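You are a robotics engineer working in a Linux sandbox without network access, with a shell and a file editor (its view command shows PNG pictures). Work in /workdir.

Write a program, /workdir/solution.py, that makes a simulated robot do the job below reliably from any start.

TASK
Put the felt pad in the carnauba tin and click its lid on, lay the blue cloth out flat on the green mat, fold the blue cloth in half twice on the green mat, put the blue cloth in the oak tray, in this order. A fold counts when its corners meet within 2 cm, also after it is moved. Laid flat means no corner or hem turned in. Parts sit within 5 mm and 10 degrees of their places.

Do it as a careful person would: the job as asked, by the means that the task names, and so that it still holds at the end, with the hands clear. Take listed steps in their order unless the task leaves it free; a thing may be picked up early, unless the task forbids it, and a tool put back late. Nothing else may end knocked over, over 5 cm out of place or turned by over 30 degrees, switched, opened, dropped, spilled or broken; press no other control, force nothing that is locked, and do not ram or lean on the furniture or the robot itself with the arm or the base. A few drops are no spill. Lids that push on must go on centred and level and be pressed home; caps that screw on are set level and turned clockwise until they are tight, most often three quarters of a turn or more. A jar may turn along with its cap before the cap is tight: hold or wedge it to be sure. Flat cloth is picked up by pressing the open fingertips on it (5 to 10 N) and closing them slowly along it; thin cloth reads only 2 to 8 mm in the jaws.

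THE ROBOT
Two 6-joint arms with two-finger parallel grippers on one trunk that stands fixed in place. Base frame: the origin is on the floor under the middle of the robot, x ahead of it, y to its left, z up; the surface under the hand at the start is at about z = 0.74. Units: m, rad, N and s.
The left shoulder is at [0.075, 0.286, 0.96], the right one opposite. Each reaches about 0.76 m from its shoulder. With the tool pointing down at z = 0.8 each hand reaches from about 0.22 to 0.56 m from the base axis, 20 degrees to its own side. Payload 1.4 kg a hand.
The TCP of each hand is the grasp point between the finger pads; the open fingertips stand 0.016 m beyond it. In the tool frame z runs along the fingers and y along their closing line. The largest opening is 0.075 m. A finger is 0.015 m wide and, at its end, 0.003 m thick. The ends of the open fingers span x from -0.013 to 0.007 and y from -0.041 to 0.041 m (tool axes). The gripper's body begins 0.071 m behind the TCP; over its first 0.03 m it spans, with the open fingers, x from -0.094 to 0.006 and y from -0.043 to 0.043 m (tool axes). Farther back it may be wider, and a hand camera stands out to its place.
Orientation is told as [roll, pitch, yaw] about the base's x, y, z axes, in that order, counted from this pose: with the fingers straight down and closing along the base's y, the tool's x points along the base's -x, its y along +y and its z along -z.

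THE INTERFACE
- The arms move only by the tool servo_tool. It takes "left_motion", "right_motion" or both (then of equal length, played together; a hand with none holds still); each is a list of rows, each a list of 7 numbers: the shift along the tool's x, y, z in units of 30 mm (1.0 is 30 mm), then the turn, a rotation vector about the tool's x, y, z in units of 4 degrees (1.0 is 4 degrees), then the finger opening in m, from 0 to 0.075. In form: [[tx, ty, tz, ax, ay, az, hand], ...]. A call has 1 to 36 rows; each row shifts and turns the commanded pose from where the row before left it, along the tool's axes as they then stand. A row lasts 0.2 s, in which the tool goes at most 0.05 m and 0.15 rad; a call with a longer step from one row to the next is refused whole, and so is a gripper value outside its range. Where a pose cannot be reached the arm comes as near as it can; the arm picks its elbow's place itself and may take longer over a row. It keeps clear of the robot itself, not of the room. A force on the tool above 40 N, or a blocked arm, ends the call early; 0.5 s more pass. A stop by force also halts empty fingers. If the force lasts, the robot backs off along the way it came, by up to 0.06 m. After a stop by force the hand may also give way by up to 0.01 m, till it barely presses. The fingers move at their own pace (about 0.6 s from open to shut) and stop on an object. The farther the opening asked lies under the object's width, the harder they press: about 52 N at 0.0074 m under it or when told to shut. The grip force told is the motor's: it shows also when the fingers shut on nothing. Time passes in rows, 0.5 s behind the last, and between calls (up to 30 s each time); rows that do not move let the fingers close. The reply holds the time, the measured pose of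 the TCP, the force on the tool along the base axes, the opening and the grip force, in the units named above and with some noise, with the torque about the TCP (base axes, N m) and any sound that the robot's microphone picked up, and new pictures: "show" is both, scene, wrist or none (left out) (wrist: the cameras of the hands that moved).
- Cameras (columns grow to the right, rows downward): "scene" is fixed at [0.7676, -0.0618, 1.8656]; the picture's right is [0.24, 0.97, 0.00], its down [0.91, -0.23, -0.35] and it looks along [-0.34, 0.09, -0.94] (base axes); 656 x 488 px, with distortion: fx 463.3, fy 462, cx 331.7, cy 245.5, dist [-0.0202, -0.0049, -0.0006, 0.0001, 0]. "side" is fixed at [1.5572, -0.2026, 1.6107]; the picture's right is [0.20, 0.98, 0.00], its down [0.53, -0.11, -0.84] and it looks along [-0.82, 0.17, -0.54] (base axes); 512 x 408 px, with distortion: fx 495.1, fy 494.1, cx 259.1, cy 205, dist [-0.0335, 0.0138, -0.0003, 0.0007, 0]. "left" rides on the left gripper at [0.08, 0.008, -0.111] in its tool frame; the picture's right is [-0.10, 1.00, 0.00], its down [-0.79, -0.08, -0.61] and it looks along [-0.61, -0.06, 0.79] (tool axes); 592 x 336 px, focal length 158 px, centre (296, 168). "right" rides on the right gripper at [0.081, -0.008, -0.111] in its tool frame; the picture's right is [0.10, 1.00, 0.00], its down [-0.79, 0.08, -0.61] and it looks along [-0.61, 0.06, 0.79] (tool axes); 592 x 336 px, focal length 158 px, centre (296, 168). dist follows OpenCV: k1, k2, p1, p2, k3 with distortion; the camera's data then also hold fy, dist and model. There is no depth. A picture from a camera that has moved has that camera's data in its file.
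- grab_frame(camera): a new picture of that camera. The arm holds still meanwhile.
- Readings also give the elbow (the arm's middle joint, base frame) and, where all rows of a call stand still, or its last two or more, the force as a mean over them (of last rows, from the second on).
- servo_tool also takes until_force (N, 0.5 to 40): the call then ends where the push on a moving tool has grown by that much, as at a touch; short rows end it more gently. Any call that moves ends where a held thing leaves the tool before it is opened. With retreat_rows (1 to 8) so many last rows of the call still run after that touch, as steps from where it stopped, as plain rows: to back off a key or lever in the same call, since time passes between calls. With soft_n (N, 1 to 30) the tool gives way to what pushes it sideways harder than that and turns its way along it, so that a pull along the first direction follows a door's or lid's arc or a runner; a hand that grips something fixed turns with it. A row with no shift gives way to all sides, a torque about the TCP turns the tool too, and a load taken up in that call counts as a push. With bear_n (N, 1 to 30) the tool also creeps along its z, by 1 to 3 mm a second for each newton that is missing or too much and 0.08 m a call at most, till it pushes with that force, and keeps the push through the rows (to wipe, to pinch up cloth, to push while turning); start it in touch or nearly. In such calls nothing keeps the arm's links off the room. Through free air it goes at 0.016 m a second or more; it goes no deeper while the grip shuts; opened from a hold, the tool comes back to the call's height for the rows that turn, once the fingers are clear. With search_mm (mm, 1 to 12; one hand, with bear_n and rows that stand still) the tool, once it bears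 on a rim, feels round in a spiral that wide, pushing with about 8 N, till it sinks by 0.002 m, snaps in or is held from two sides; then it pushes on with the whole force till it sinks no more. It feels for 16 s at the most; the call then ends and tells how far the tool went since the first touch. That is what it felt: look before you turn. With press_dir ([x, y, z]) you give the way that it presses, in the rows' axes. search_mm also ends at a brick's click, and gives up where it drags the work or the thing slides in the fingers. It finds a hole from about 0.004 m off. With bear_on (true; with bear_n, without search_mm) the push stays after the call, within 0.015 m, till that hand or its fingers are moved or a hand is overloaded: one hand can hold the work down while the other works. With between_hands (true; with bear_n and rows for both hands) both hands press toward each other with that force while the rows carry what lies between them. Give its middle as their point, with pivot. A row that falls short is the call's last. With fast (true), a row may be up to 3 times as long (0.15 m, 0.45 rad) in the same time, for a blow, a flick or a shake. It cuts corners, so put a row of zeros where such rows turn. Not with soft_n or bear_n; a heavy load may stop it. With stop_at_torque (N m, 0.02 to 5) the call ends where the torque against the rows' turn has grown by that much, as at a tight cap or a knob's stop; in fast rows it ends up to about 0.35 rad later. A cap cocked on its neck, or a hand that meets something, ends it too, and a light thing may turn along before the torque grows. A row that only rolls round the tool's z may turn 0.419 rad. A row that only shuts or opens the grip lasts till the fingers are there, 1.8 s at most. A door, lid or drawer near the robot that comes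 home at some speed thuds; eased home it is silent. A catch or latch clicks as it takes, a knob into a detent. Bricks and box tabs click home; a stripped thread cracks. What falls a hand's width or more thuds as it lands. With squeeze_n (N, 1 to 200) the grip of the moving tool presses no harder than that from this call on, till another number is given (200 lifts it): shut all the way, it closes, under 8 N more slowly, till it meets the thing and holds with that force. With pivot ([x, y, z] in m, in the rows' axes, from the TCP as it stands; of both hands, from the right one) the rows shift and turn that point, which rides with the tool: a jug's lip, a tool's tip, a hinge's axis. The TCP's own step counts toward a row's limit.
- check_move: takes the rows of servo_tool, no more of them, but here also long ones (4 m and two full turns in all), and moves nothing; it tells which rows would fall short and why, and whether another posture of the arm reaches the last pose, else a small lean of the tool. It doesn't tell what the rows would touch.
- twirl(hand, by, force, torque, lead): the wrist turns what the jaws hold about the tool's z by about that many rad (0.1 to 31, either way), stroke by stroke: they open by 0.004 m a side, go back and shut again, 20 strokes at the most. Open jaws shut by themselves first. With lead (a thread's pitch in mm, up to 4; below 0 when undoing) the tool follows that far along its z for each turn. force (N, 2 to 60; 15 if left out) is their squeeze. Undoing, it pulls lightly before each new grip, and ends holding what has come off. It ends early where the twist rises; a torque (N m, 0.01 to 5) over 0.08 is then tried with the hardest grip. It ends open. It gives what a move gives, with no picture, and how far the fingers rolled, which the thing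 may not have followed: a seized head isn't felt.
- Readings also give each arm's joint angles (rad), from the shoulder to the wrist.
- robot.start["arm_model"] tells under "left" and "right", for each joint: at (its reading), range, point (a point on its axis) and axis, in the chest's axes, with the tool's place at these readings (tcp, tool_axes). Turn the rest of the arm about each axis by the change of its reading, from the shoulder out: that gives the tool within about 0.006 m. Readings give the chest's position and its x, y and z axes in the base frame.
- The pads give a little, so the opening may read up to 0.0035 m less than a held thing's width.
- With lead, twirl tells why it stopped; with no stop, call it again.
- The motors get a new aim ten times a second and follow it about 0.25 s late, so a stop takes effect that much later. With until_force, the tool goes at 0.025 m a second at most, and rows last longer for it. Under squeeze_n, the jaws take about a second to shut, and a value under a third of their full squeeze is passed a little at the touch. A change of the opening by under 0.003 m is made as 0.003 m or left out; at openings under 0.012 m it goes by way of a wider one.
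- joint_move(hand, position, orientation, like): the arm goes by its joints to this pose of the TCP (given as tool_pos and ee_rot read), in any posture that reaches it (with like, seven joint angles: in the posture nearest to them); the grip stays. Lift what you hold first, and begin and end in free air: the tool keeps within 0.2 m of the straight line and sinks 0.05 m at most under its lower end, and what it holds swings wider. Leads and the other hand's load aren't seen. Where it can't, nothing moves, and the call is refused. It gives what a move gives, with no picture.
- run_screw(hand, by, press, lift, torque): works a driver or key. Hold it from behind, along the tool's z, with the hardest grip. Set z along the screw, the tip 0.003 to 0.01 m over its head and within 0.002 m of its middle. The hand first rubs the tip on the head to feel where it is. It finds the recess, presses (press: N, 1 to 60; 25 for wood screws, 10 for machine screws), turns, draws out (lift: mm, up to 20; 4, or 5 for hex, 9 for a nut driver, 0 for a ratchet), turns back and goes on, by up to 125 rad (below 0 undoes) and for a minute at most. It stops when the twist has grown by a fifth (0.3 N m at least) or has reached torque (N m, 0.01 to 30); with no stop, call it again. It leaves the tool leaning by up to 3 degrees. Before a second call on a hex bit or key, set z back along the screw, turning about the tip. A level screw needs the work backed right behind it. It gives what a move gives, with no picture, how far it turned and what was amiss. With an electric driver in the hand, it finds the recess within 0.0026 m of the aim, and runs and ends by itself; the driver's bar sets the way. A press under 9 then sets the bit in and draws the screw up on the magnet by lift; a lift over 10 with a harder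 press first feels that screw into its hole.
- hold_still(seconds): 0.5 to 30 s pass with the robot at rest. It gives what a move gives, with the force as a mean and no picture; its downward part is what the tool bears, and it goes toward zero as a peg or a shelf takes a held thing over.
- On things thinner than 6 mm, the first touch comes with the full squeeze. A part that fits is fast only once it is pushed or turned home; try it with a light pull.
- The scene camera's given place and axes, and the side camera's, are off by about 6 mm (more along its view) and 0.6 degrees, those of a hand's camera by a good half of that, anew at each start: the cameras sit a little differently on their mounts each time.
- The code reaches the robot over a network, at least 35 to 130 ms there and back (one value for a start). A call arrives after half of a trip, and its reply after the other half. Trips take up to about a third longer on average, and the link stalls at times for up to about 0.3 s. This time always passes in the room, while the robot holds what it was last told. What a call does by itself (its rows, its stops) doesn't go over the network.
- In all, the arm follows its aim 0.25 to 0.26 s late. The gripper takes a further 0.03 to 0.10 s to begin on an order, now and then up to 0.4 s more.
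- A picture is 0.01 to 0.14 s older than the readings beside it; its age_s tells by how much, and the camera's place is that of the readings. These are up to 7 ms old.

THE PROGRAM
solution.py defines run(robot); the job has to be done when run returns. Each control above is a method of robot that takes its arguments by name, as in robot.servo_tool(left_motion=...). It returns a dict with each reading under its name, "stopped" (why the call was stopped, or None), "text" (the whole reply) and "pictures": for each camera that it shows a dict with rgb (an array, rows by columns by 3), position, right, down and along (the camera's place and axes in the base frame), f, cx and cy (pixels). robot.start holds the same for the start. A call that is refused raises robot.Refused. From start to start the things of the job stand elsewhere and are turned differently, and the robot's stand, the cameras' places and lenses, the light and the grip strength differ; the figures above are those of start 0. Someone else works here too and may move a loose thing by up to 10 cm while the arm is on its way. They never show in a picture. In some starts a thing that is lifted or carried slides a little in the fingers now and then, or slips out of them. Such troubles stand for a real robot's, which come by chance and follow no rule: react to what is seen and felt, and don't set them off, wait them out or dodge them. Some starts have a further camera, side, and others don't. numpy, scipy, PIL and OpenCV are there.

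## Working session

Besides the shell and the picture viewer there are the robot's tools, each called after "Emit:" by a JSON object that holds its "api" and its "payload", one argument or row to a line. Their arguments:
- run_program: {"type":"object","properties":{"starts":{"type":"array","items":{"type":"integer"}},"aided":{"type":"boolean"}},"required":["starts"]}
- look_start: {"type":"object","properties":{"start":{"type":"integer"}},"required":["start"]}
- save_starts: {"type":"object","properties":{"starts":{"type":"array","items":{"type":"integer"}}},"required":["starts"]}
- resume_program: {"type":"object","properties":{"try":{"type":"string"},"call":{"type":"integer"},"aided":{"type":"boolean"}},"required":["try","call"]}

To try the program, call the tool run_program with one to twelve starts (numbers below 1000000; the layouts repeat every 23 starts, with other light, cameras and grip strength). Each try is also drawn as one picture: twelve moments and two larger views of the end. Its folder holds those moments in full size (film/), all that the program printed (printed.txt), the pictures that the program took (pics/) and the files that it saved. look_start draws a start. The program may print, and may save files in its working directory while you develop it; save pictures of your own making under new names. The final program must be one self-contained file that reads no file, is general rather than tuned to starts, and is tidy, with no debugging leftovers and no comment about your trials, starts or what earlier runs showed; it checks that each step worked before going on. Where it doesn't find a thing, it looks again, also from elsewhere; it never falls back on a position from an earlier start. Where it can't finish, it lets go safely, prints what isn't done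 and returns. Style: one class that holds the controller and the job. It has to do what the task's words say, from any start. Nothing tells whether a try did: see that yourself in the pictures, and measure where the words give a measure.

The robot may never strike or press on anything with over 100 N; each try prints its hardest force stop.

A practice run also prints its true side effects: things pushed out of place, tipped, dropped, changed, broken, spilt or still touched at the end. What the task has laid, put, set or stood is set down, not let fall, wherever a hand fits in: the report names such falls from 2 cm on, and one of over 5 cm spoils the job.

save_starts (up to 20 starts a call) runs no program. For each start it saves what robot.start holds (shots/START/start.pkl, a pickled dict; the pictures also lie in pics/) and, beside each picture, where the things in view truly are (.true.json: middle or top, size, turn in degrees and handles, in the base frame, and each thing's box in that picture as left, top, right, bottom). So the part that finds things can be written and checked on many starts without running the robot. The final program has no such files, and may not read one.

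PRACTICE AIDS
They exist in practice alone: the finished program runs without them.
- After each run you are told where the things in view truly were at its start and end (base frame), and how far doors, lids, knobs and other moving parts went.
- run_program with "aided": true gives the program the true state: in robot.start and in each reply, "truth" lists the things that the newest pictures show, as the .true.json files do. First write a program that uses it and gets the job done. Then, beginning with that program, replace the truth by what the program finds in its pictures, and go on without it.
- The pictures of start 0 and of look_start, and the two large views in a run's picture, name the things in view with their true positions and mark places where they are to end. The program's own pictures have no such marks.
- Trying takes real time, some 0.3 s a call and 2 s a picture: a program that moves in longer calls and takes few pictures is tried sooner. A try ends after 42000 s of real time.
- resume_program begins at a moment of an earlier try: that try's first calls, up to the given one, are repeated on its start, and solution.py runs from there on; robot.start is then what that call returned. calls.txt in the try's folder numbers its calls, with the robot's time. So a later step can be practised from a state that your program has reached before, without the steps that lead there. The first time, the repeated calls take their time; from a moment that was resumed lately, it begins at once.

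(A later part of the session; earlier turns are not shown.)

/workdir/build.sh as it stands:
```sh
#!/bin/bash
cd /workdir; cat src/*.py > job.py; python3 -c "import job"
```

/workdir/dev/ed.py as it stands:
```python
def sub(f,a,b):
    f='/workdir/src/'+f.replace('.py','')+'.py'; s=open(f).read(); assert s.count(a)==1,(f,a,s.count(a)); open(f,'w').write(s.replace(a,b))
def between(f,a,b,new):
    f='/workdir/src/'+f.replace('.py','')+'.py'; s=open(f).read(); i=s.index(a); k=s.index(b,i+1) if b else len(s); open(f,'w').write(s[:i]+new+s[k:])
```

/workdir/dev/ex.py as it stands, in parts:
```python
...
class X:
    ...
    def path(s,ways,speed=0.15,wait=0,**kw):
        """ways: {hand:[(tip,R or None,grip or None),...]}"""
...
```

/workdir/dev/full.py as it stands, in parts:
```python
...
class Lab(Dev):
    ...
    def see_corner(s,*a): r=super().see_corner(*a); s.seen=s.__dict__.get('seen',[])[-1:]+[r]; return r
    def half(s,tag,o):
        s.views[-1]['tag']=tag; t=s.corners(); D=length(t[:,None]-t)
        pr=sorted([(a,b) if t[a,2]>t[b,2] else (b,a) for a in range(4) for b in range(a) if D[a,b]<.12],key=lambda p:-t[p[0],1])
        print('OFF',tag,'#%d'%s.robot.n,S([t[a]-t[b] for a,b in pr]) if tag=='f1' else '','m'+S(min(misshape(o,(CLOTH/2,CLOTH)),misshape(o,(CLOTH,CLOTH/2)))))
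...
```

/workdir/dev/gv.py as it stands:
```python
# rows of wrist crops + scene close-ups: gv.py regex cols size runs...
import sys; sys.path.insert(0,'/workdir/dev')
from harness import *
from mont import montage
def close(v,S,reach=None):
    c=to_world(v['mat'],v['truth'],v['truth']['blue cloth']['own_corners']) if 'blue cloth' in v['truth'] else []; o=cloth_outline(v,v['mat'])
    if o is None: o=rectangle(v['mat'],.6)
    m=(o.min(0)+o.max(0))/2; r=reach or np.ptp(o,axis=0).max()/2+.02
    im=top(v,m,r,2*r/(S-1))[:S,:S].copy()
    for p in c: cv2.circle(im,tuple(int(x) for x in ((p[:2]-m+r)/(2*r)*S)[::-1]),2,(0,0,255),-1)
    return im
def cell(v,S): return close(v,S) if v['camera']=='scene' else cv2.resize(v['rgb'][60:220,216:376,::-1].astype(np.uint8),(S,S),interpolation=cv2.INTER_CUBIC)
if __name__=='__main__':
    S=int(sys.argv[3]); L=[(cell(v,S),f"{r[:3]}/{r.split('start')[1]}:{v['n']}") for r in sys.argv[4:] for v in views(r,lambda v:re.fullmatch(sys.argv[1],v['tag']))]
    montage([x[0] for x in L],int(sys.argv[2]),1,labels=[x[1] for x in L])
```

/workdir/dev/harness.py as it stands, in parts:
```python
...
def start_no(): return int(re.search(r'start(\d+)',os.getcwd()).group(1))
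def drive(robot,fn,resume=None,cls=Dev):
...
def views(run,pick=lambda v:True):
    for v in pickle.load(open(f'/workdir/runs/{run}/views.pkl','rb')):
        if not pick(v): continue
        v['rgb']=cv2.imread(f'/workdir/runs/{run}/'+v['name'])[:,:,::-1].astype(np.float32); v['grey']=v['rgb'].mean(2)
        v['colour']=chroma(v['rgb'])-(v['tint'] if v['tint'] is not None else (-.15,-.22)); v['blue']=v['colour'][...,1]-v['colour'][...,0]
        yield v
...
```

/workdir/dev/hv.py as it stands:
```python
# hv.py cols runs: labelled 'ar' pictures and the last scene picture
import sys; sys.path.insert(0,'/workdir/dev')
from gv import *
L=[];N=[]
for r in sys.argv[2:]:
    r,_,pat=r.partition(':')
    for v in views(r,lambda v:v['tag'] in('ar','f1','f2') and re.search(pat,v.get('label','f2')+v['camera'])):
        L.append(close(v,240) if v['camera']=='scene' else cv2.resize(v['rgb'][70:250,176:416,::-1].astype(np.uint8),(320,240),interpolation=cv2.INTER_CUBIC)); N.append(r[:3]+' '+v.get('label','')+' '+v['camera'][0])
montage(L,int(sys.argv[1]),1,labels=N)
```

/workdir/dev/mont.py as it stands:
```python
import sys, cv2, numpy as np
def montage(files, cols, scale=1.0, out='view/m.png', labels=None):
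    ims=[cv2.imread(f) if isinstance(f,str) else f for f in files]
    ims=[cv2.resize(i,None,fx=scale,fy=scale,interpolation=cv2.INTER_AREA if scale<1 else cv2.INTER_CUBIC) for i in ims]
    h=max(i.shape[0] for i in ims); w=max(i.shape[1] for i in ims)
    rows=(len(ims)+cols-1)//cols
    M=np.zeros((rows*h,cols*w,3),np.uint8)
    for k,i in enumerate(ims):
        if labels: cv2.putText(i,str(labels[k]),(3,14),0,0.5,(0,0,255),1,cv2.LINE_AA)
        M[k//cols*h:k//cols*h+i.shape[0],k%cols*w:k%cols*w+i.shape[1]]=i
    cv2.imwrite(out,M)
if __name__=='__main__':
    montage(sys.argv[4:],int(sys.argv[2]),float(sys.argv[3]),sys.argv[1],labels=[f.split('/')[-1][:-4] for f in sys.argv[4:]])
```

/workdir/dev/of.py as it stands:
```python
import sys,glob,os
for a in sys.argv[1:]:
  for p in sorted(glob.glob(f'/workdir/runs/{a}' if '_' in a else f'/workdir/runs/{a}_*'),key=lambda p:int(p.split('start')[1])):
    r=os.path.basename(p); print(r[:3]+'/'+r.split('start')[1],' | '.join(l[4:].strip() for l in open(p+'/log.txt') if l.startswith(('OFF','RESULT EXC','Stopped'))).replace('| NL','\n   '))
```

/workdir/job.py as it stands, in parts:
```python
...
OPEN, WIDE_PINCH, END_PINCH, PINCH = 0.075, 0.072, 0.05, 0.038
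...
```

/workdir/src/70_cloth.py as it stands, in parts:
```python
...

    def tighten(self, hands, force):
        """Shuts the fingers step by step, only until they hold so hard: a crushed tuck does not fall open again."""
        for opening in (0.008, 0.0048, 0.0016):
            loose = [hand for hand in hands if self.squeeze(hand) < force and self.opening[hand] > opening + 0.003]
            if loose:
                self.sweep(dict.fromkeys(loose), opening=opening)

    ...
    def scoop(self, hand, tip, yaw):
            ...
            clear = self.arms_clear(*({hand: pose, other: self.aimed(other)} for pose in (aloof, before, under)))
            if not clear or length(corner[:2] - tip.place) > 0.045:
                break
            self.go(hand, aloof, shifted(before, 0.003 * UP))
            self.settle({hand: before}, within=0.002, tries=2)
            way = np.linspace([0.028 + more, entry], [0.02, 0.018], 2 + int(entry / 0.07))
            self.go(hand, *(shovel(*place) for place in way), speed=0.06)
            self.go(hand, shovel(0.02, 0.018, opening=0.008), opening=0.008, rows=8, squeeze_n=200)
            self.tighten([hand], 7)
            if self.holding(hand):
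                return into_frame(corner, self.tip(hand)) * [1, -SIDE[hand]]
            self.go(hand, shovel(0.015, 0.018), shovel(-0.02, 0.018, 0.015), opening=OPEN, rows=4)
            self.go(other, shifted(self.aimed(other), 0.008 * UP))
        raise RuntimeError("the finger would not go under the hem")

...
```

View /workdir/view/m.png

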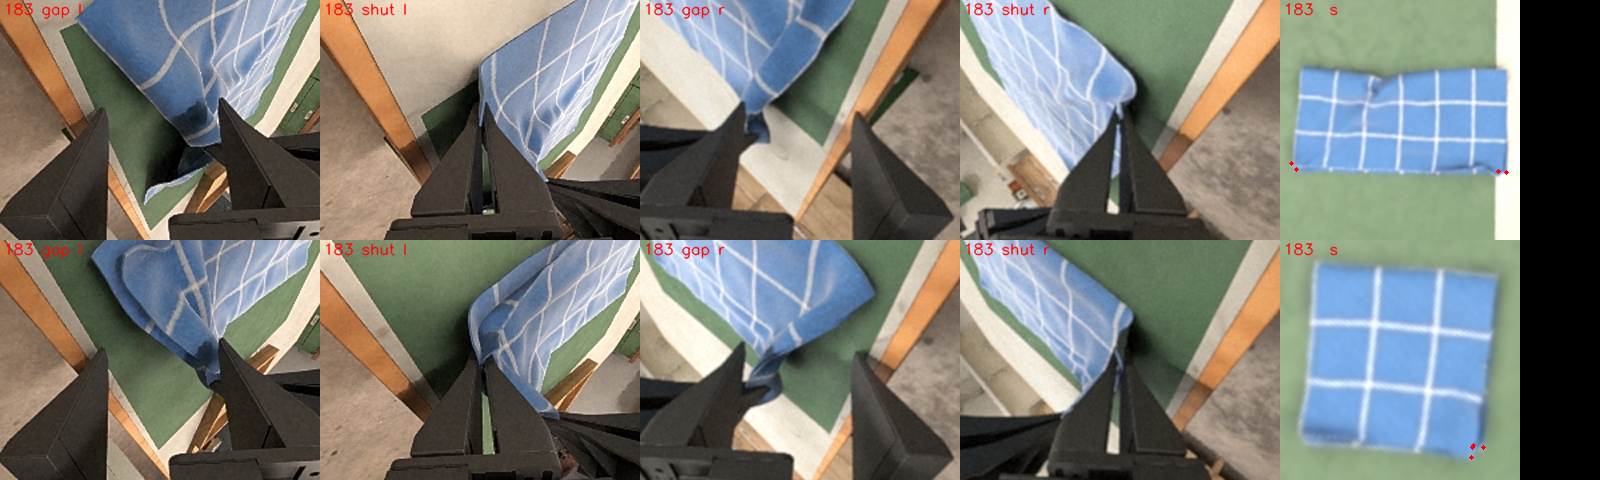

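```bash
cd /workdir && sed -n '/^#238/,$p' runs/184_start21/log.txt | grep "^#\|OFF" | cut -c1-200; python dev/gv.py 'see_corner|ar' 4 260 184_start21
```

```text
(no output)
```

View /workdir/view/m.png

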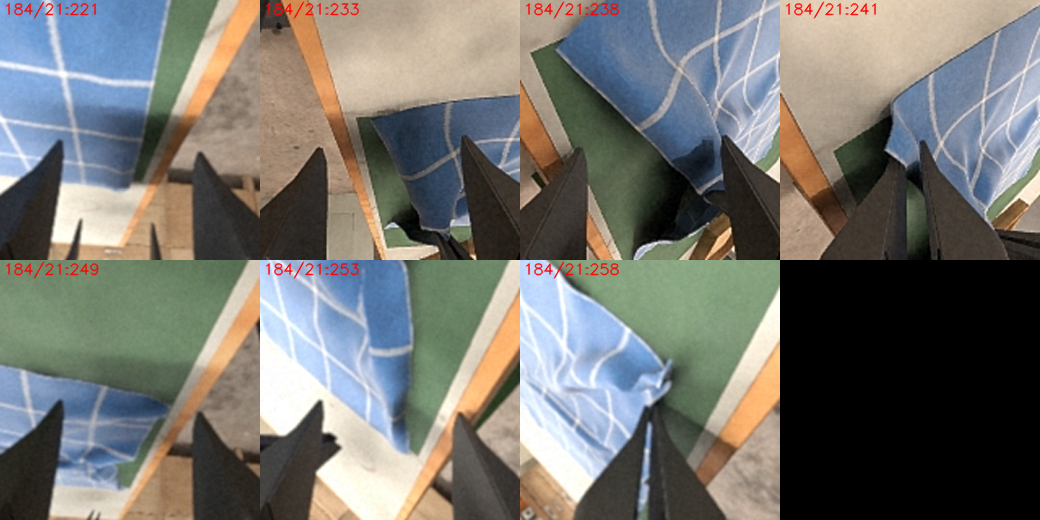

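```bash
cd /workdir && sed -n '/^#239/,/^#25[0-1]/p' runs/184_start21/log.txt | grep "^#\|OFF" | cut -c1-260
```

```text
#239 t387+2.2 scoop l[0.347 0.141 0.772] F[ 1 -1  1] w74.7 g0 
#240 t389+2.2 scoop l[0.326 0.137 0.753] F[0 1 1] w9.4 g14 
OFF l14 [26,18]
#242 t391+1.5 sweep l[0.324 0.16  0.761] F[-2  0 -1] w6.9 g0 r[0.346 0.029 0.754] F[2 1 0] w3.2 g9 stopped in row 5 (left hand): the held thing left the tool; the commanded pose is now the measured one
#243 t391+0.7 aim_here l[0.324 0.16  0.761] F[ 1  1 -1] w6.9 g0 
#244 t392+0.8 aim_here r[0.346 0.029 0.754] F[0 0 0] w3.2 g10 
#245 t393+1.0 sweep l[0.326 0.158 0.764] F[-1  0  0] w6.9 g0 r[0.342 0.031 0.751] F[1 1 0] w3.2 g10 
#246 t394+1.2 take_end r[0.317 0.03  0.753] F[1 1 0] w74.7 g0 
#247 t396+1.5 sweep l[0.34  0.14  0.786] F[-2  0  0] w6.9 g0 r[0.315 0.002 0.777] F[ 0 -1  0] w74.7 g0 
#248 t397+1.4 scoop r[ 0.326 -0.144  0.778] F[1 0 0] w74.7 g0 
#251 t400+2.9 scoop r[0.306 0.077 0.778] F[ 0 -2  1] w74.7 g0 
```

```bash
cd /workdir && cat > dev/e.py <<'EOF'
from ed import *
f='70_cloth.py'
sub(f,'self.tighten([hand], 7)','self.tighten([hand], 40)')
EOF
cd dev && python e.py && cd .. && ./build.sh && sed -i "s/^montage(L,/L and montage(L,/" dev/hv.py && cat > solution.py <<'EOF'
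import sys; sys.path.insert(0,'/workdir/dev')
from full import *
ST=[0, 1, 2, 3, 5, 6, 7, 8, 9, 13, 20, 21]
class X(Lab):
    cap=620
    lay=[(0.006, 0.018, 0.04, 0.012),(0.012,0.03,OPEN,0.0),(0.018,0.04,OPEN,0.006)][ST.index(start_no())%3]
    def check_square(s): pass
    def tidy_up(s): pass
    def stow_cloth(s):
        try: super().stow_cloth()
        except RuntimeError: pass
def run(robot): drive(robot,lambda j: j.run(),cls=X)
EOF
python - <<'EOF'
import re
s=open('/workdir/dev/full.py').read()
print(s[s.index('    def tighten'):s.index('    def half')])
EOF
```

```text
    def tighten(s,hands,f):
        super().tighten(hands,f)
        if inside('scoop'):
            h=hands[0]; s.look(h,'ar'); s.views[-1]['label']='shut'; print('OFF',h[0]+'%.0f'%(s.squeeze(h)),*[S((c-s.tip(h))@s.pose(h)[:3,[2,0]]*[-1,1]) for c in s.corners()[s.order()] if length(c-s.tip(h))<.075])
    def settle(s,g,*a,**k):
        super().settle(g,*a,**k); who=traceback.extract_stack()[-2].name
        if who=='fold_over':
            for h in SIDE: s.look(h,'ar'); s.views[-1]['label']='lay'
            t=s.corners()[s.order()]; print('OFF e',S([e[:2]-t[length(t[:2,:2]-e[:2]).argmin(),:2] for e in s.seen[-2:][:1+s.one]]),'t%.1f'%np.arctan2(s.pose('left')[0,2],-s.pose('left')[2,2]))
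        if who=='scoop': s.look(next(iter(g)),'ar'); s.views[-1]['label']='gap'
    def see_corner(s,*a): r=super().see_corner(*a); s.seen=s.__dict__.get('seen',[])[-1:]+[r]; return r
```

Emit:
{"api": "run_program", "payload": {
  "starts": [0,1,2,3,5,6,7,8,9,13,20,21],
  "aided": true
}}

```text
start 0: the program ran to its end; ended at 480 s after 312 calls; force stops 0; side effects: none; picture: runs/185_start0/film.png
truly, at the start (base frame, m): felt pad middle [0.379, -0.412, 0.757], turned 95.0 degrees; carnauba tin lid middle [0.506, -0.334, 0.765], turned 5.0 degrees; blue cloth middle [0.497, 0.381, 0.759], its own corners [[0.464, 0.439, 0.741], [0.408, 0.352, 0.753], [0.602, 0.358, 0.741], [0.563, 0.501, 0.741]], 25% lying open; green mat top [0.47, 0.02, 0.74], turned -90.0 degrees; oak tray top [0.355, -0.394, 0.748], turned 95.0 degrees; oak tray middle [0.397, -0.39, 0.756], turned 95.0 degrees; carnauba wax tin middle [0.515, -0.429, 0.769], turned 95.0 degrees
truly, at the end (base frame, m): felt pad middle [0.517, -0.431, 0.777], turned 100.0 degrees; carnauba tin lid middle [0.516, -0.429, 0.787], turned -6.0 degrees; blue cloth middle [0.354, -0.398, 0.755], its own corners [[0.431, -0.315, 0.752], [0.419, -0.3, 0.75], [0.427, -0.322, 0.756], [0.428, -0.325, 0.754]], 25% lying open; green mat top [0.47, 0.02, 0.74], turned -90.0 degrees; oak tray top [0.355, -0.394, 0.748], turned 95.0 degrees; oak tray middle [0.397, -0.39, 0.756], turned 95.0 degrees; carnauba wax tin middle [0.516, -0.429, 0.769], turned 96.0 degrees
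 real 1194 cpu 9

start 1: the program ran to its end; ended at 487 s after 294 calls; force stops 0; side effects: none; picture: runs/185_start1/film.png
truly, at the start (base frame, m): felt pad middle [0.47, -0.484, 0.757], turned -41.0 degrees; carnauba tin lid middle [0.431, -0.628, 0.765], turned -131.0 degrees; blue cloth middle [0.507, 0.168, 0.761], its own corners [[0.46, 0.208, 0.741], [0.419, 0.128, 0.759], [0.609, 0.141, 0.741], [0.541, 0.289, 0.741]], 24% lying open; green mat top [0.52, -0.13, 0.74], turned -90.0 degrees; oak tray top [0.499, -0.48, 0.748], turned -41.0 degrees; carnauba wax tin middle [0.359, -0.566, 0.769], turned -41.0 degrees; oak tray middle [0.472, -0.512, 0.756], turned -41.0 degrees
truly, at the end (base frame, m): felt pad middle [0.362, -0.567, 0.777], turned -59.0 degrees; carnauba tin lid middle [0.36, -0.567, 0.787], turned -73.0 degrees; blue cloth middle [0.502, -0.488, 0.757], its own corners [[0.503, -0.385, 0.754], [0.505, -0.377, 0.752], [0.484, -0.385, 0.75], [0.522, -0.386, 0.768]], 23% lying open; green mat top [0.52, -0.13, 0.74], turned -90.0 degrees; oak tray top [0.499, -0.48, 0.748], turned -41.0 degrees; carnauba wax tin middle [0.36, -0.567, 0.769], turned -42.0 degrees; oak tray middle [0.472, -0.512, 0.756], turned -41.0 degrees
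 real 1298 cpu 10

start 2: the program ran to its end; ended at 509 s after 318 calls; force stops 0; side effects: none; picture: runs/185_start2/film.png
truly, at the start (base frame, m): felt pad middle [0.4, -0.487, 0.757], turned -152.0 degrees; carnauba tin lid middle [0.28, -0.398, 0.765], turned 118.0 degrees; blue cloth middle [0.446, 0.201, 0.76], its own corners [[0.408, 0.254, 0.741], [0.347, 0.184, 0.757], [0.532, 0.161, 0.741], [0.526, 0.308, 0.741]], 24% lying open; green mat top [0.42, -0.18, 0.74], turned -90.0 degrees; oak tray top [0.392, -0.515, 0.748], turned -152.0 degrees; carnauba wax tin middle [0.364, -0.354, 0.769], turned -152.0 degrees; oak tray middle [0.373, -0.478, 0.756], turned -152.0 degrees
truly, at the end (base frame, m): felt pad middle [0.361, -0.415, 0.777], turned -133.0 degrees; carnauba tin lid middle [0.36, -0.415, 0.787], turned 134.0 degrees; blue cloth middle [0.39, -0.589, 0.757], its own corners [[0.452, -0.579, 0.757], [0.44, -0.48, 0.75], [0.369, -0.491, 0.749], [0.443, -0.501, 0.751]], 26% lying open; green mat top [0.42, -0.18, 0.74], turned -90.0 degrees; oak tray top [0.391, -0.576, 0.748], turned -151.0 degrees; oak tray middle [0.37, -0.539, 0.756], turned -151.0 degrees; carnauba wax tin middle [0.36, -0.415, 0.769], turned -152.0 degrees
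 real 1317 cpu 11

start 3: the program ran to its end; ended at 675 s after 403 calls; force stops 0; side effects: none; picture: runs/185_start3/film.png
truly, at the start (base frame, m): felt pad middle [0.401, -0.523, 0.757], turned -14.0 degrees; carnauba tin lid middle [0.433, -0.668, 0.765], turned -104.0 degrees; blue cloth middle [0.461, 0.138, 0.758], its own corners [[0.41, 0.177, 0.741], [0.369, 0.083, 0.746], [0.565, 0.102, 0.741], [0.507, 0.263, 0.741]], 27% lying open; green mat top [0.42, -0.18, 0.74], turned -90.0 degrees; oak tray top [0.426, -0.506, 0.748], turned -14.0 degrees; carnauba wax tin middle [0.34, -0.646, 0.769], turned -14.0 degrees; oak tray middle [0.416, -0.547, 0.756], turned -14.0 degrees
truly, at the end (base frame, m): felt pad middle [0.43, -0.646, 0.777], turned -28.0 degrees; carnauba tin lid middle [0.427, -0.647, 0.787], turned -81.0 degrees; blue cloth middle [0.436, -0.121, 0.743], its own corners [[0.355, -0.268, 0.748], [0.578, -0.286, 0.742], [0.588, 0.033, 0.745], [0.396, -0.004, 0.758]], 78% lying open; green mat top [0.42, -0.18, 0.74], turned -90.0 degrees; oak tray top [0.512, -0.506, 0.748], turned -14.0 degrees; carnauba wax tin middle [0.427, -0.647, 0.769], turned -10.0 degrees; oak tray middle [0.502, -0.547, 0.756], turned -14.0 degrees
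EXC Exception('cap') real 1584 cpu 11

start 5: the program ran to its end; ended at 504 s after 314 calls; force stops 0; side effects: none; picture: runs/185_start5/film.png
truly, at the start (base frame, m): felt pad middle [0.456, -0.479, 0.757], turned -21.0 degrees; carnauba tin lid middle [0.469, -0.628, 0.765], turned -111.0 degrees; blue cloth middle [0.556, 0.204, 0.76], its own corners [[0.527, 0.264, 0.741], [0.475, 0.183, 0.753], [0.625, 0.195, 0.741], [0.6, 0.32, 0.741]], 22% lying open; green mat top [0.52, -0.13, 0.74], turned -90.0 degrees; oak tray top [0.483, -0.466, 0.748], turned -21.0 degrees; carnauba wax tin middle [0.38, -0.594, 0.769], turned -21.0 degrees; oak tray middle [0.468, -0.505, 0.756], turned -21.0 degrees
truly, at the end (base frame, m): felt pad middle [0.423, -0.594, 0.777], turned -41.0 degrees; carnauba tin lid middle [0.422, -0.593, 0.787], turned -72.0 degrees; blue cloth middle [0.528, -0.464, 0.753], its own corners [[0.487, -0.359, 0.754], [0.494, -0.357, 0.749], [0.491, -0.366, 0.754], [0.509, -0.361, 0.758]], 25% lying open; green mat top [0.52, -0.13, 0.74], turned -90.0 degrees; oak tray top [0.523, -0.464, 0.748], turned -21.0 degrees; carnauba wax tin middle [0.422, -0.593, 0.769], turned -23.0 degrees; oak tray middle [0.508, -0.503, 0.756], turned -21.0 degrees
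 real 1199 cpu 11

start 6: the program ran to its end; ended at 630 s after 369 calls; force stops 0; side effects: none; picture: runs/185_start6/film.png
truly, at the start (base frame, m): felt pad middle [0.442, -0.314, 0.757], turned 86.0 degrees; carnauba tin lid middle [0.579, -0.257, 0.765], turned -4.0 degrees; blue cloth middle [0.55, 0.362, 0.76], its own corners [[0.511, 0.409, 0.741], [0.453, 0.322, 0.748], [0.643, 0.351, 0.741], [0.58, 0.49, 0.741]], 23% lying open; green mat top [0.47, 0.02, 0.74], turned -90.0 degrees; oak tray top [0.421, -0.293, 0.748], turned 86.0 degrees; oak tray middle [0.463, -0.295, 0.756], turned 86.0 degrees; carnauba wax tin middle [0.574, -0.352, 0.769], turned 86.0 degrees
truly, at the end (base frame, m): felt pad middle [0.538, -0.388, 0.777], turned 92.0 degrees; carnauba tin lid middle [0.538, -0.389, 0.787], turned -13.0 degrees; blue cloth middle [0.404, -0.001, 0.744], its own corners [[0.551, 0.16, 0.75], [0.243, 0.129, 0.741], [0.315, -0.139, 0.748], [0.545, -0.141, 0.751]], 86% lying open; green mat top [0.47, 0.02, 0.74], turned -90.0 degrees; oak tray top [0.383, -0.334, 0.748], turned 88.0 degrees; oak tray middle [0.425, -0.336, 0.756], turned 88.0 degrees; carnauba wax tin middle [0.538, -0.389, 0.769], turned 92.0 degrees
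EXC Exception('cap') real 1511 cpu 12

start 7: the program ran to its end; ended at 650 s after 389 calls; force stops 1, the hardest at 115 N; side effects: none; picture: runs/185_start7/film.png
truly, at the start (base frame, m): felt pad middle [0.443, -0.473, 0.757], turned 91.0 degrees; carnauba tin lid middle [0.576, -0.406, 0.765], turned 1.0 degrees; blue cloth middle [0.496, 0.241, 0.758], its own corners [[0.444, 0.27, 0.741], [0.416, 0.173, 0.75], [0.589, 0.243, 0.743], [0.544, 0.37, 0.741]], 26% lying open; green mat top [0.47, -0.08, 0.74], turned -90.0 degrees; oak tray top [0.421, -0.454, 0.748], turned 91.0 degrees; oak tray middle [0.463, -0.453, 0.756], turned 91.0 degrees; carnauba wax tin middle [0.578, -0.501, 0.769], turned 91.0 degrees
truly, at the end (base frame, m): felt pad middle [0.549, -0.505, 0.777], turned 88.0 degrees; carnauba tin lid middle [0.546, -0.505, 0.787], turned -9.0 degrees; blue cloth middle [0.461, -0.031, 0.744], its own corners [[0.595, -0.207, 0.744], [0.617, 0.108, 0.744], [0.452, 0.108, 0.754], [0.288, -0.129, 0.741]], 78% lying open; green mat top [0.47, -0.08, 0.74], turned -90.0 degrees; oak tray top [0.388, -0.456, 0.748], turned 91.0 degrees; oak tray middle [0.43, -0.456, 0.756], turned 91.0 degrees; carnauba wax tin middle [0.546, -0.505, 0.769], turned 86.0 degrees
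EXC Exception('cap') real 1437 cpu 11

start 8: the program ran to its end; ended at 719 s after 411 calls; force stops 0; side effects: none; picture: runs/185_start8/film.png
truly, at the start (base frame, m): felt pad middle [0.447, -0.412, 0.757], turned -5.0 degrees; carnauba tin lid middle [0.499, -0.552, 0.765], turned -95.0 degrees; blue cloth middle [0.511, 0.252, 0.758], its own corners [[0.465, 0.295, 0.741], [0.431, 0.206, 0.763], [0.603, 0.267, 0.741], [0.583, 0.37, 0.741]], 25% lying open; green mat top [0.47, -0.03, 0.74], turned -90.0 degrees; oak tray top [0.469, -0.392, 0.748], turned -5.0 degrees; carnauba wax tin middle [0.405, -0.543, 0.769], turned -5.0 degrees; oak tray middle [0.465, -0.434, 0.756], turned -5.0 degrees
truly, at the end (base frame, m): felt pad middle [0.486, -0.544, 0.777], turned -23.0 degrees; carnauba tin lid middle [0.484, -0.544, 0.787], turned -73.0 degrees; blue cloth middle [0.548, -0.394, 0.755], its own corners [[0.475, -0.312, 0.762], [0.477, -0.313, 0.749], [0.53, -0.322, 0.752], [0.536, -0.301, 0.749]], 25% lying open; green mat top [0.47, -0.03, 0.74], turned -90.0 degrees; oak tray top [0.548, -0.393, 0.748], turned -5.0 degrees; carnauba wax tin middle [0.484, -0.544, 0.769], turned -3.0 degrees; oak tray middle [0.544, -0.435, 0.756], turned -5.0 degrees
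 real 1855 cpu 13

start 9: the program ran to its end; ended at 643 s after 351 calls; force stops 0; side effects: none; picture: runs/185_start9/film.png
truly, at the start (base frame, m): felt pad middle [0.369, -0.44, 0.757], turned 124.0 degrees; carnauba tin lid middle [0.442, -0.311, 0.765], turned 34.0 degrees; blue cloth middle [0.417, 0.241, 0.757], its own corners [[0.367, 0.282, 0.741], [0.336, 0.194, 0.741], [0.512, 0.245, 0.741], [0.515, 0.334, 0.741]], 27% lying open; green mat top [0.42, -0.13, 0.74], turned -90.0 degrees; oak tray top [0.339, -0.436, 0.748], turned 124.0 degrees; oak tray middle [0.374, -0.412, 0.756], turned 124.0 degrees; carnauba wax tin middle [0.496, -0.389, 0.769], turned 124.0 degrees
truly, at the end (base frame, m): felt pad middle [0.496, -0.455, 0.777], turned 143.0 degrees; carnauba tin lid middle [0.496, -0.455, 0.787], turned 26.0 degrees; blue cloth middle [0.527, -0.095, 0.742], its own corners [[0.386, -0.266, 0.748], [0.702, -0.237, 0.752], [0.673, 0.067, 0.752], [0.359, 0.057, 0.741]], 93% lying open; green mat top [0.42, -0.13, 0.74], turned -90.0 degrees; oak tray top [0.34, -0.508, 0.748], turned 126.0 degrees; oak tray middle [0.374, -0.484, 0.756], turned 126.0 degrees; carnauba wax tin middle [0.496, -0.455, 0.769], turned 130.0 degrees
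EXC Exception('cap') real 1340 cpu 12

start 13: the program ran to its end; ended at 651 s after 419 calls; force stops 0; side effects: none; picture: runs/185_start13/film.png
truly, at the start (base frame, m): felt pad middle [0.328, -0.411, 0.757], turned -20.0 degrees; carnauba tin lid middle [0.343, -0.559, 0.765], turned -110.0 degrees; blue cloth middle [0.406, 0.218, 0.76], its own corners [[0.371, 0.271, 0.741], [0.316, 0.19, 0.751], [0.481, 0.223, 0.741], [0.467, 0.327, 0.741]], 22% lying open; green mat top [0.42, -0.13, 0.74], turned -90.0 degrees; oak tray top [0.354, -0.397, 0.748], turned -20.0 degrees; oak tray middle [0.34, -0.436, 0.756], turned -20.0 degrees; carnauba wax tin middle [0.254, -0.526, 0.769], turned -20.0 degrees
truly, at the end (base frame, m): felt pad middle [0.384, -0.582, 0.777], turned -46.0 degrees; carnauba tin lid middle [0.383, -0.582, 0.787], turned -88.0 degrees; blue cloth middle [0.486, -0.452, 0.757], its own corners [[0.443, -0.352, 0.753], [0.441, -0.347, 0.753], [0.427, -0.363, 0.75], [0.456, -0.352, 0.759]], 24% lying open; green mat top [0.42, -0.13, 0.74], turned -90.0 degrees; oak tray top [0.481, -0.451, 0.748], turned -19.0 degrees; carnauba wax tin middle [0.383, -0.582, 0.769], turned -19.0 degrees; oak tray middle [0.467, -0.491, 0.756], turned -19.0 degrees
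 real 1721 cpu 11

start 20: the program ran to its end; ended at 428 s after 277 calls; force stops 0; side effects: none; picture: runs/185_start20/film.png
truly, at the start (base frame, m): felt pad middle [0.476, -0.414, 0.757], turned -8.0 degrees; carnauba tin lid middle [0.521, -0.556, 0.765], turned -98.0 degrees; blue cloth middle [0.5, 0.167, 0.758], its own corners [[0.441, 0.196, 0.741], [0.417, 0.104, 0.746], [0.614, 0.184, 0.741], [0.529, 0.294, 0.741]], 28% lying open; green mat top [0.52, -0.18, 0.74], turned -90.0 degrees; oak tray top [0.499, -0.395, 0.748], turned -8.0 degrees; carnauba wax tin middle [0.427, -0.542, 0.769], turned -8.0 degrees; oak tray middle [0.493, -0.437, 0.756], turned -8.0 degrees
truly, at the end (base frame, m): felt pad middle [0.522, -0.627, 0.777], turned -21.0 degrees; carnauba tin lid middle [0.52, -0.627, 0.787], turned -73.0 degrees; blue cloth middle [0.598, -0.482, 0.753], its own corners [[0.533, -0.4, 0.752], [0.541, -0.388, 0.754], [0.53, -0.394, 0.756], [0.57, -0.374, 0.75]], 27% lying open; green mat top [0.52, -0.18, 0.74], turned -90.0 degrees; oak tray top [0.586, -0.477, 0.748], turned -6.0 degrees; carnauba wax tin middle [0.52, -0.627, 0.769], turned -3.0 degrees
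 real 946 cpu 10

start 21: the program ran to its end; ended at 629 s after 369 calls; force stops 0; side effects: none; picture: runs/185_start21/film.png
truly, at the start (base frame, m): felt pad middle [0.504, -0.333, 0.757], turned -21.0 degrees; carnauba tin lid middle [0.517, -0.482, 0.765], turned -111.0 degrees; blue cloth middle [0.523, 0.199, 0.757], its own corners [[0.497, 0.255, 0.741], [0.431, 0.195, 0.761], [0.625, 0.15, 0.743], [0.619, 0.284, 0.741]], 26% lying open; green mat top [0.52, -0.08, 0.74], turned -90.0 degrees; oak tray top [0.531, -0.32, 0.748], turned -21.0 degrees; carnauba wax tin middle [0.428, -0.448, 0.769], turned -21.0 degrees; oak tray middle [0.516, -0.359, 0.756], turned -21.0 degrees
truly, at the end (base frame, m): felt pad middle [0.434, -0.524, 0.777], turned -36.0 degrees; carnauba tin lid middle [0.433, -0.525, 0.787], turned -53.0 degrees; blue cloth middle [0.489, -0.047, 0.742], its own corners [[0.335, -0.212, 0.741], [0.653, -0.201, 0.749], [0.64, 0.117, 0.742], [0.325, 0.106, 0.741]], 96% lying open; green mat top [0.52, -0.08, 0.74], turned -90.0 degrees; oak tray top [0.532, -0.397, 0.748], turned -20.0 degrees; carnauba wax tin middle [0.433, -0.525, 0.769], turned -19.0 degrees; oak tray middle [0.518, -0.436, 0.756], turned -20.0 degrees
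EXC Exception('cap') real 1351 cpu 12
```

```bash
cd /workdir; python dev/of.py 185 | sed 's/ | / /g'; grep -c "passed its limit" runs/185*/log.txt | grep -v ":0"
```

```text
185/0 t89 [0,0,18] 3+H32% ~~a55% 21+a9 FP6 NP3 
    #172 t267 z[4,9,5,3] 0.97 l51 [23,21] r51 [22,29] e [[0,4],[1,1]] t0.1 f1 #223 [[-2,-3,2],[-5,-3,11]] m5 sw #230  m4 s [[3,-4,10],[5,-2,3]] l7 [19,9] [21,14] r7 e [[-2,5]] t0.0 #288 saw 14 n92 s[-1,1] =11/12 [[3,-6,9],[-4,-10,6],[-3,-5,8]] STOW li 10 w4.8 #312 saw 25 n58 s[34,9] =27/27 [[10,-16,2],[6,-26,4],[6,-23,6]] DONE t480
185/1 t87 [0,0,18] 3H37% 30a38% 3~a54% 21a6 NP6 
    #158 t271 z[1,6,15,13] 0.97 l53 [21,32] r45 [26,15] e [[5,-1],[-6,3]] t0.4 f1 #213 [[5,-9,7],[-5,2,7]] m6 sw #220  m5 s [[-3,-4,7],[8,7,6]] l13 [26,17] [17,14] r8 e [[0,2]] t0.2 #272 saw 62 n57 s[0,7] =59/62 [[-7,-2,1],[-42,19,-1],[11,-9,16]] STOW li 57 w3.8 #294 saw 30 n40 s[3,-2] =38/42 [[-8,-3,2],[-19,12,-2],[3,-19,16]] DONE t486
185/2 t83 [0,0,18] xH28% ~0a44% 30a50(../73u.) 30a9 NP3 FP3 
    #175 t293 z[8,1,4,4] 0.97 l15 [-15,24] r59 [33,33] e [[-6,5],[-5,-5]] t-0.1 f1 #228 [[-77,2,9]] m7 sw #235  m8 s [[-48,-109,4],[4,-76,15]] l5 [17,-22] [11,12] r4 e [[-3,5]] t0.1 #297 saw 45 n42 s[-6,13] =127/128 [[-32,-103,8],[-5,-19,2],[-83,13,0]] STOW li 130 w4.9 #317 saw 44 n41 s[-6,22] =121/121 [[-28,-96,7],[-5,-20,1],[-70,18,-1]] DONE t508
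185/3 t86 [0,0,18] 3H44% 3xa64% 21a21(.37o/..) S13(../.21o) S28(.19o/.25u) 30a12 NP7 FP4 
    #194 t353 z[4,3,1,15] 0.97 l14 [24,15] r0 r0 r0 the finger would not go under the hem 21a13(.17o/..) S12 NP6 FP6 
    #318 t559 z[6,1,5,20] 0.96 l13 [20,8] r0 r0 r0 [-8,32] the finger would not go under the hem LT EXC Exception('cap')
185/5 t85 [0,0,18] xH31% ~0a35% 30a24(29o./..) S21(20o./..) NP16 FP6 NP5 
    #176 t290 z[1,1,1,12] 0.96 l49 [27,20] r9 [17,23] e [[-14,6],[0,-2]] t0.2 f1 #231 [[13,-8,0],[13,12,10]] m9 sw #238  m8 s [[-8,15,10],[10,13,1]] l13 [21,21] [29,3] r14 e [[1,-6]] t0.2 #291 saw 31 n92 s[-6,4] =25/25 [[-9,16,4],[-3,11,5],[6,-4,6]] STOW li 26 w4.8 #314 saw 18 n79 s[1,8] =22/22 [[-5,5,5],[-9,-1,5],[3,-15,9]] DONE t504
185/6 t106 [0,0,18] 3H36% 31a48% 0H28% 0xa59% 03a16(25u./..) S16(28u./..) 03U33(../38o38o) 12+a16(../35o.) S15(../34o.) 12U26(39u./50o23o) 03a11(23u./.20o) S16(32u./..) S16(32u./..) 12U23(30o./29o.) LT EXC Exception('cap')
185/7 t101 [0,0,18] ~H30% ~0a46% 23a60% 10+a12(.16o/..) S26(.16o/.35o) 23++!?a11 NP5 FP5 NP4 FP6 
    #267 t456 z[8,5,11,1] 0.96 l56 [15,28] the finger would not go under the hem 10+a15 FP9 NP2 
    #350 t598 z[5,4,13,1] 0.98 l9 [14,17] the finger would not go under the hem LT EXC Exception('cap')
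185/8 t88 [0,0,18] 3H40% 3~a66% ~~a69% 32+a16(29o./..) S16(28o./..) 01++U68% 32a11(../24u.) S11 FP7 NP5 
    #263 t475 z[4,1,1,2] 0.95 l8 [2,15] r46 [21,16] e [[-18,0],[-3,-7]] t0.0 f1 #321 [[-52,3,9],[-64,-3,8]] m7 sw #328  m7 s [[-2,-61,7],[-5,-54,9]] l9 [18,-42] [18,17] r8 e [[-1,2]] t0.0 #380 saw 49 n89 s[-2,13] =66/66 [[0,-60,3],[23,-61,0],[1,-6,17]] STOW li 65 li 65 w4.2 #409 saw 42 n89 s[-1,17] =62/63 [[0,-54,3],[22,-56,0],[1,2,13]] DONE t718
185/9 t89 [0,0,18] 3H37% 3xa77(63u./107u.) 30a13 S10 S10 NP12 FP6 NP4 
    #189 t319 z[1,5,8,5] 0.97 l7 [-13,24] the finger would not go under the hem 21a11(.25u/..) S9(.17u/..) NP8(.20u/..) S11 NP8 FP8 30+a19(../.34u) S12(../.28o) S14 21a13 LT EXC Exception('cap')
185/13 t81 [0,0,18] 3+?H19% 3H34% 3xa50% ~1++!?a49% 3xa62% 21+a11 NP5 FP5 NP3 
    #267 t424 z[1,7,9,10] 0.97 l34 [26,28] r44 [24,16] e [[-4,-1],[3,2]] t0.1 f1 #319 [[-16,9,1],[-7,4,3]] m12 sw #326  m9 s [[-4,-6,2],[-9,-16,2]] l12 [26,1] [22,20] r12 e [[3,0]] t0.1 #377 saw 31 n89 s[5,2] =27/27 [[-5,-4,1],[9,-13,7],[-8,8,3]] STOW li 27 li 27 w4.2 #404 saw 25 n65 s[2,4] =31/32 [[-4,-3,0],[0,-16,6],[-20,8,-3]] DONE t650
185/20 t87 [0,0,18] 2H46% 21a12 FP5 NP4 
    #141 t211 z[1,6,1,1] 0.98 l47 [24,21] r49 [21,12] e [[-3,4],[-1,-2]] t0.3 f1 #192 [[-18,14,6],[4,13,4]] m10 sw #199  m10 s [[-12,5,3],[-15,-18,4]] l7 [38,-11] [24,22] r8 e [[5,-1]] t0.3 #250 saw 38 n68 s[5,-9] =57/58 [[-13,9,-4],[-55,-14,9],[-52,13,5]] STOW li 55 li 56 w4.2 #277 saw 48 n88 s[19,25] =45/45 [[-14,4,-2],[22,-24,-4],[-9,9,2]] DONE t427
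185/21 t86 [0,0,18] ~H28% ~0a41% 30a31(32o./16o.) 21a7 S8(../17o.) S9 NP7 FP4 
    #197 t331 z[1,11,3,4] 0.96 l54 [22,22] the finger would not go under the hem 21+a10 S7 NP5 FP3 
    #283 t485 z[1,11,1,2] 0.97 l8 [3,17] the finger would not go under the hem 21a12 S8 NP6 FP5 LT EXC Exception('cap')
runs/185_start7/log.txt:1
```

```bash
cd /workdir && grep -B7 -A3 "passed its limit" runs/185_start7/log.txt | cut -c1-250; cat > dev/sc.py <<'EOF'
# sc.py cols run:from-to ... : all wrist pictures of the scoops in that range
import sys; sys.path.insert(0,'/workdir/dev')
from gv import *
L=[];N=[]
for r in sys.argv[2:]:
    r,_,ns=r.partition(':'); a,b=map(int,ns.split('-'))
    for v in views(r,lambda v:a<=v['n']<=b and v['camera']!='scene'):
        L.append(cv2.resize(v['rgb'][60:240,186:406,::-1].astype(np.uint8),(264,216),interpolation=cv2.INTER_CUBIC)); N.append(r.split('start')[1]+':%d %s %s'%(v['n'],v['camera'][0],v.get('label','')))
montage(L,int(sys.argv[1]),1,labels=N)
EOF
ls runs/185_start21/v | awk -F_ '$1>197 && $1<240' | tr '\n' ' '; ls runs/185_start9/v | awk -F_ '$1>189 && $1<240' | tr '\n' ' '; ls runs/185_start3/v | awk -F_ '$1>194 && $1<245' | tr '\n' ' '; python dev/sc.py 5 185_start21:198-232 185_start21:284-320 185_start9:190-225 185_start7:268-303 185_start3:215-238
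```

```text
OFF 23++!?a11
#241 t402+5.6 pull_hem l[0.349 0.109 0.753] F[0 2 1] w0.0 g43 r[ 0.386 -0.168  0.766] F[0 0 0] w0.0 g43 
#242 t404+1.5 sweep l[0.344 0.11  0.739] F[ 1  1 13] w0.0 g44 r[ 0.384 -0.168  0.744] F[-1  0 10] w0.0 g43 
#243 t407+3.2 sweep l[0.291 0.129 0.742] F[ 6 -3  7] w0.0 g44 r[ 0.326 -0.205  0.745] F[ 3  1 10] w0.0 g43 
#244 t408+1.0 sweep l[0.261 0.148 0.783] F[-1  0 -1] w0.0 g44 r[ 0.324 -0.206  0.782] F[ 0  0 -1] w0.0 g42 
#245 t412+4.2 park l[0.202 0.563 1.019] F[-2 -2 -1] w74.9 g0 r[ 0.176 -0.549  0.98 ] F[-1  1  0] w74.5 g0 
OFF NP5
#248 t419+6.7 pull_hem l[0.581 0.045 0.748] F[ 2 -2  1] w0.0 g0 r[ 0.579 -0.237  0.796] F[-2  1  0] w0.0 g46 stopped in row 24 (left hand): the force on the tool passed its limit at 115 N (the readings are from after the stop); the commanded pose is 
#249 t419+0.8 aim_here l[0.582 0.045 0.747] F[-4  1  0] w0.0 g0  stops so far: 1, the hardest at 115 N
#250 t420+0.8 aim_here r[ 0.58  -0.237  0.797] F[2 0 0] w0.0 g46  stops so far: 1, the hardest at 115 N
#251 t426+5.5 park l[0.182 0.552 0.979] F[1 1 0] w74.9 g0 r[ 0.181 -0.549  0.979] F[-1  1 -2] w74.9 g0  stops so far: 1, the hardest at 115 N
201_right_see_corner.png 213_left_see_corner.png 217_left_ar.png 222_left_ar.png 227_right_see_corner.png 233_scene_see_cloth.png 194_right_see_corner.png 206_left_see_corner.png 210_left_ar.png 215_left_ar.png 220_right_see_corner.png 226_scene_see_cloth.png 198_right_see_corner.png 210_left_see_corner.png 214_left_ar.png 219_left_ar.png 224_right_see_corner.png 229_right_ar.png 237_right_ar.png 241_right_see_corner.png 
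```

View /workdir/view/m.png

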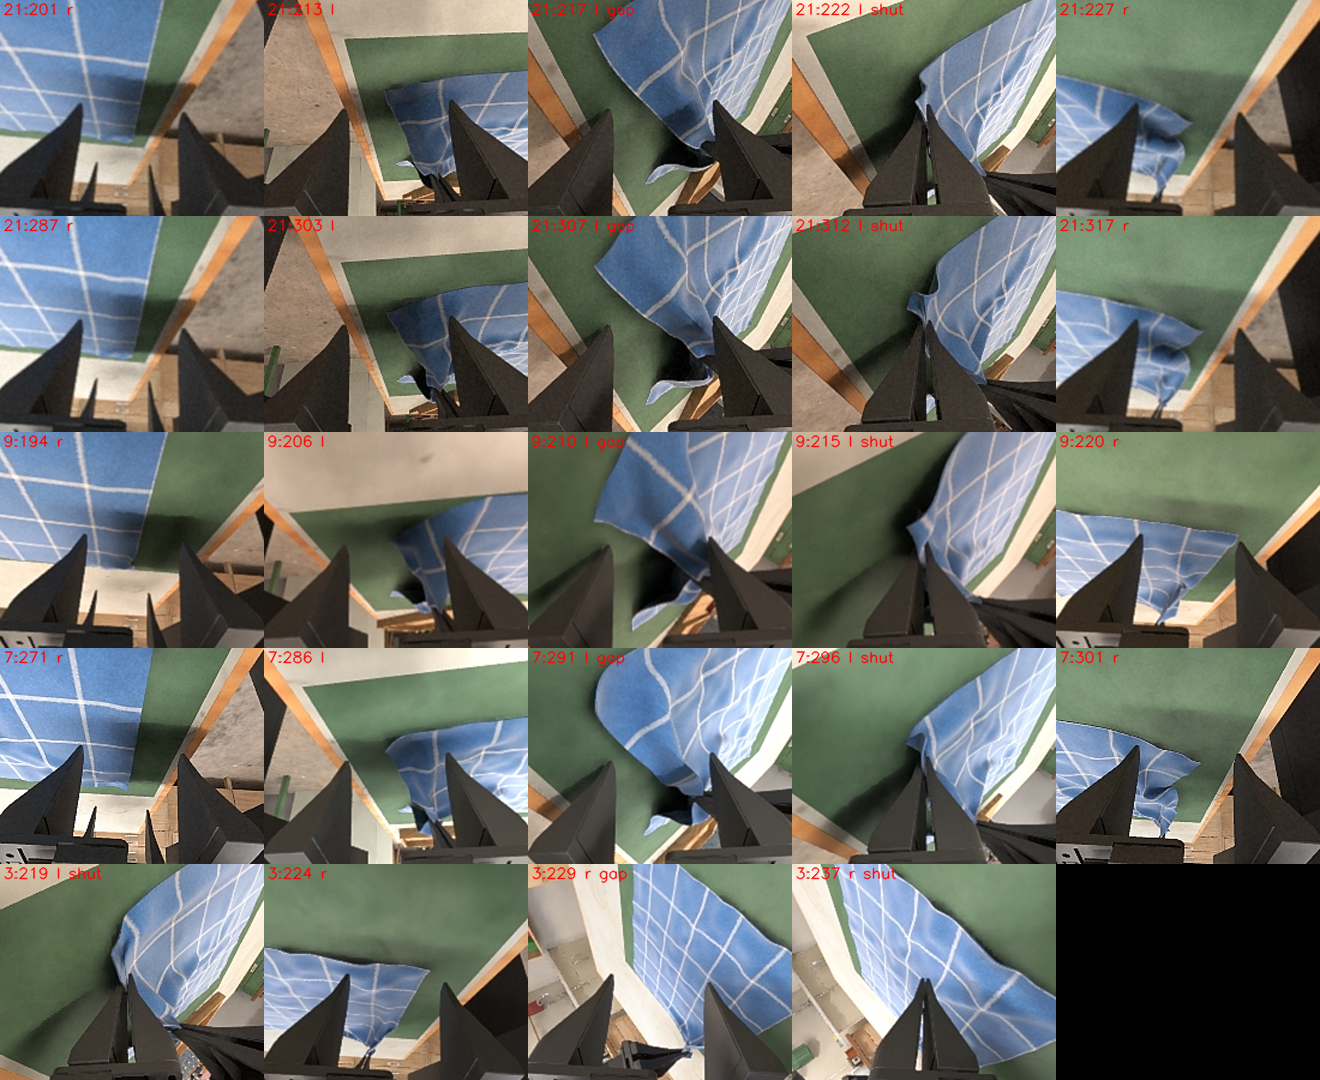

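```bash
cd /workdir && python dev/gv.py 'f1|sw|f2' 6 210 185_start0 185_start5 185_start13 185_start20; sed -n '/^#22[2-9]/p' runs/185_start3/log.txt | cut -c1-230; python dev/of.py 171 174 182 170 168 | grep -o "mid [lr0-9 -]*| f1 #[0-9]* [^ ]*" | awk '{n=substr($6,2); print (n<310?"first":"later"),$2,$3,$7}' | sort | tr '\n' ';'
```

```text
#222 t391+1.5 sweep l[ 0.31  -0.012  0.786] F[-2  1  0] w2.9 g14 r[ 0.28  -0.147  0.778] F[ 0  0 -1] w74.6 g0 
#223 t392+1.4 scoop r[ 0.283 -0.291  0.777] F[0 1 0] w74.6 g0 
#226 t394+2.4 scoop r[ 0.337 -0.26   0.864] F[0 0 1] w74.6 g0  right hand out of reach, approached as far as the arm can: row 8 (row 8: joint 3 at its end (1 is at the shoulder); short by 0.022 m and 0.017 rad)
#227 t395+0.8 aim_here l[ 0.311 -0.013  0.786] F[0 0 0] w2.9 g13 
#228 t396+0.8 aim_here r[ 0.337 -0.26   0.864] F[ 0  0 -1] w74.6 g0 
first l-1 r-6 [[-6,0,17],[-7,21,2]];first l-2 r-2 [[0,-2,4],[0,-1,8]];first l0 r1 [[2,6,1],[16,6,8]];first l0 r5 [[-3,15,1],[-17,-11,2]];first l1 r0 [[0,-2,12],[-5,-2,7]];first l1 r0 [[2,-7,6],[-2,-10,1]];first l1 r1 [[0,6,4],[2,5,2]];first l10 r-2 [];first l2 r-3 [[1,1,2],[-3,5,1]];first l2 r0 [[1,-9,7],[-2,-9,1]];first l2 r0 [[3,-1,3],[-1,-1,2]];first l2 r1 [[1,1,4],[0,2,4]];first l2 r1 [[14,13,3],[0,2,7]];first l3 r-5 [[7,-5,4],[-13,4,12]];first l3 r1 [[-3,8,0],[2,-7,6]];first l3 r1 [[4,5,3],[-1,5,5]];first l6 r0 [[13,-12,4],[-6,-11,9]];first l6 r1 [[17,-12,4],[0,-8,0]];first l7 r-7 [[-33,40,1],[-25,-41,0]];first l8 r-1 [[-37,25,0],[-2,-25,3]];later l-1 r0 [[-6,-10,18],[1,4,0]];later l-2 r-6 [[-1,-5,1],[4,7,0]];later l-2 r5 [[-10,-3,11],[-9,3,7]];later l-3 r0 [[32,-12,1],[5,18,7]];later l-5 r-2 [[-13,2,2],[-6,7,12]];later l-5 r-2 [[13,-2,1],[-8,11,20]];later l-6 r-3 [];later l-7 r-2 [];later l0 r3 [[1,-1,3],[16,-2,3]];later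 l0 r7 [[5,3,5],[-8,-5,2]];later l1 r-7 [];later l1 r0 [[-1,4,4],[5,6,2]];later l2 r-2 [[2,5,0],[-2,-7,4]];later l2 r-8 [];later l2 r1 [[-4,13,17],[-3,-17,2]];later l2 r1 [[1,2,5],[-2,11,0]];later l2 r10 [];later l5 r0 [];
```

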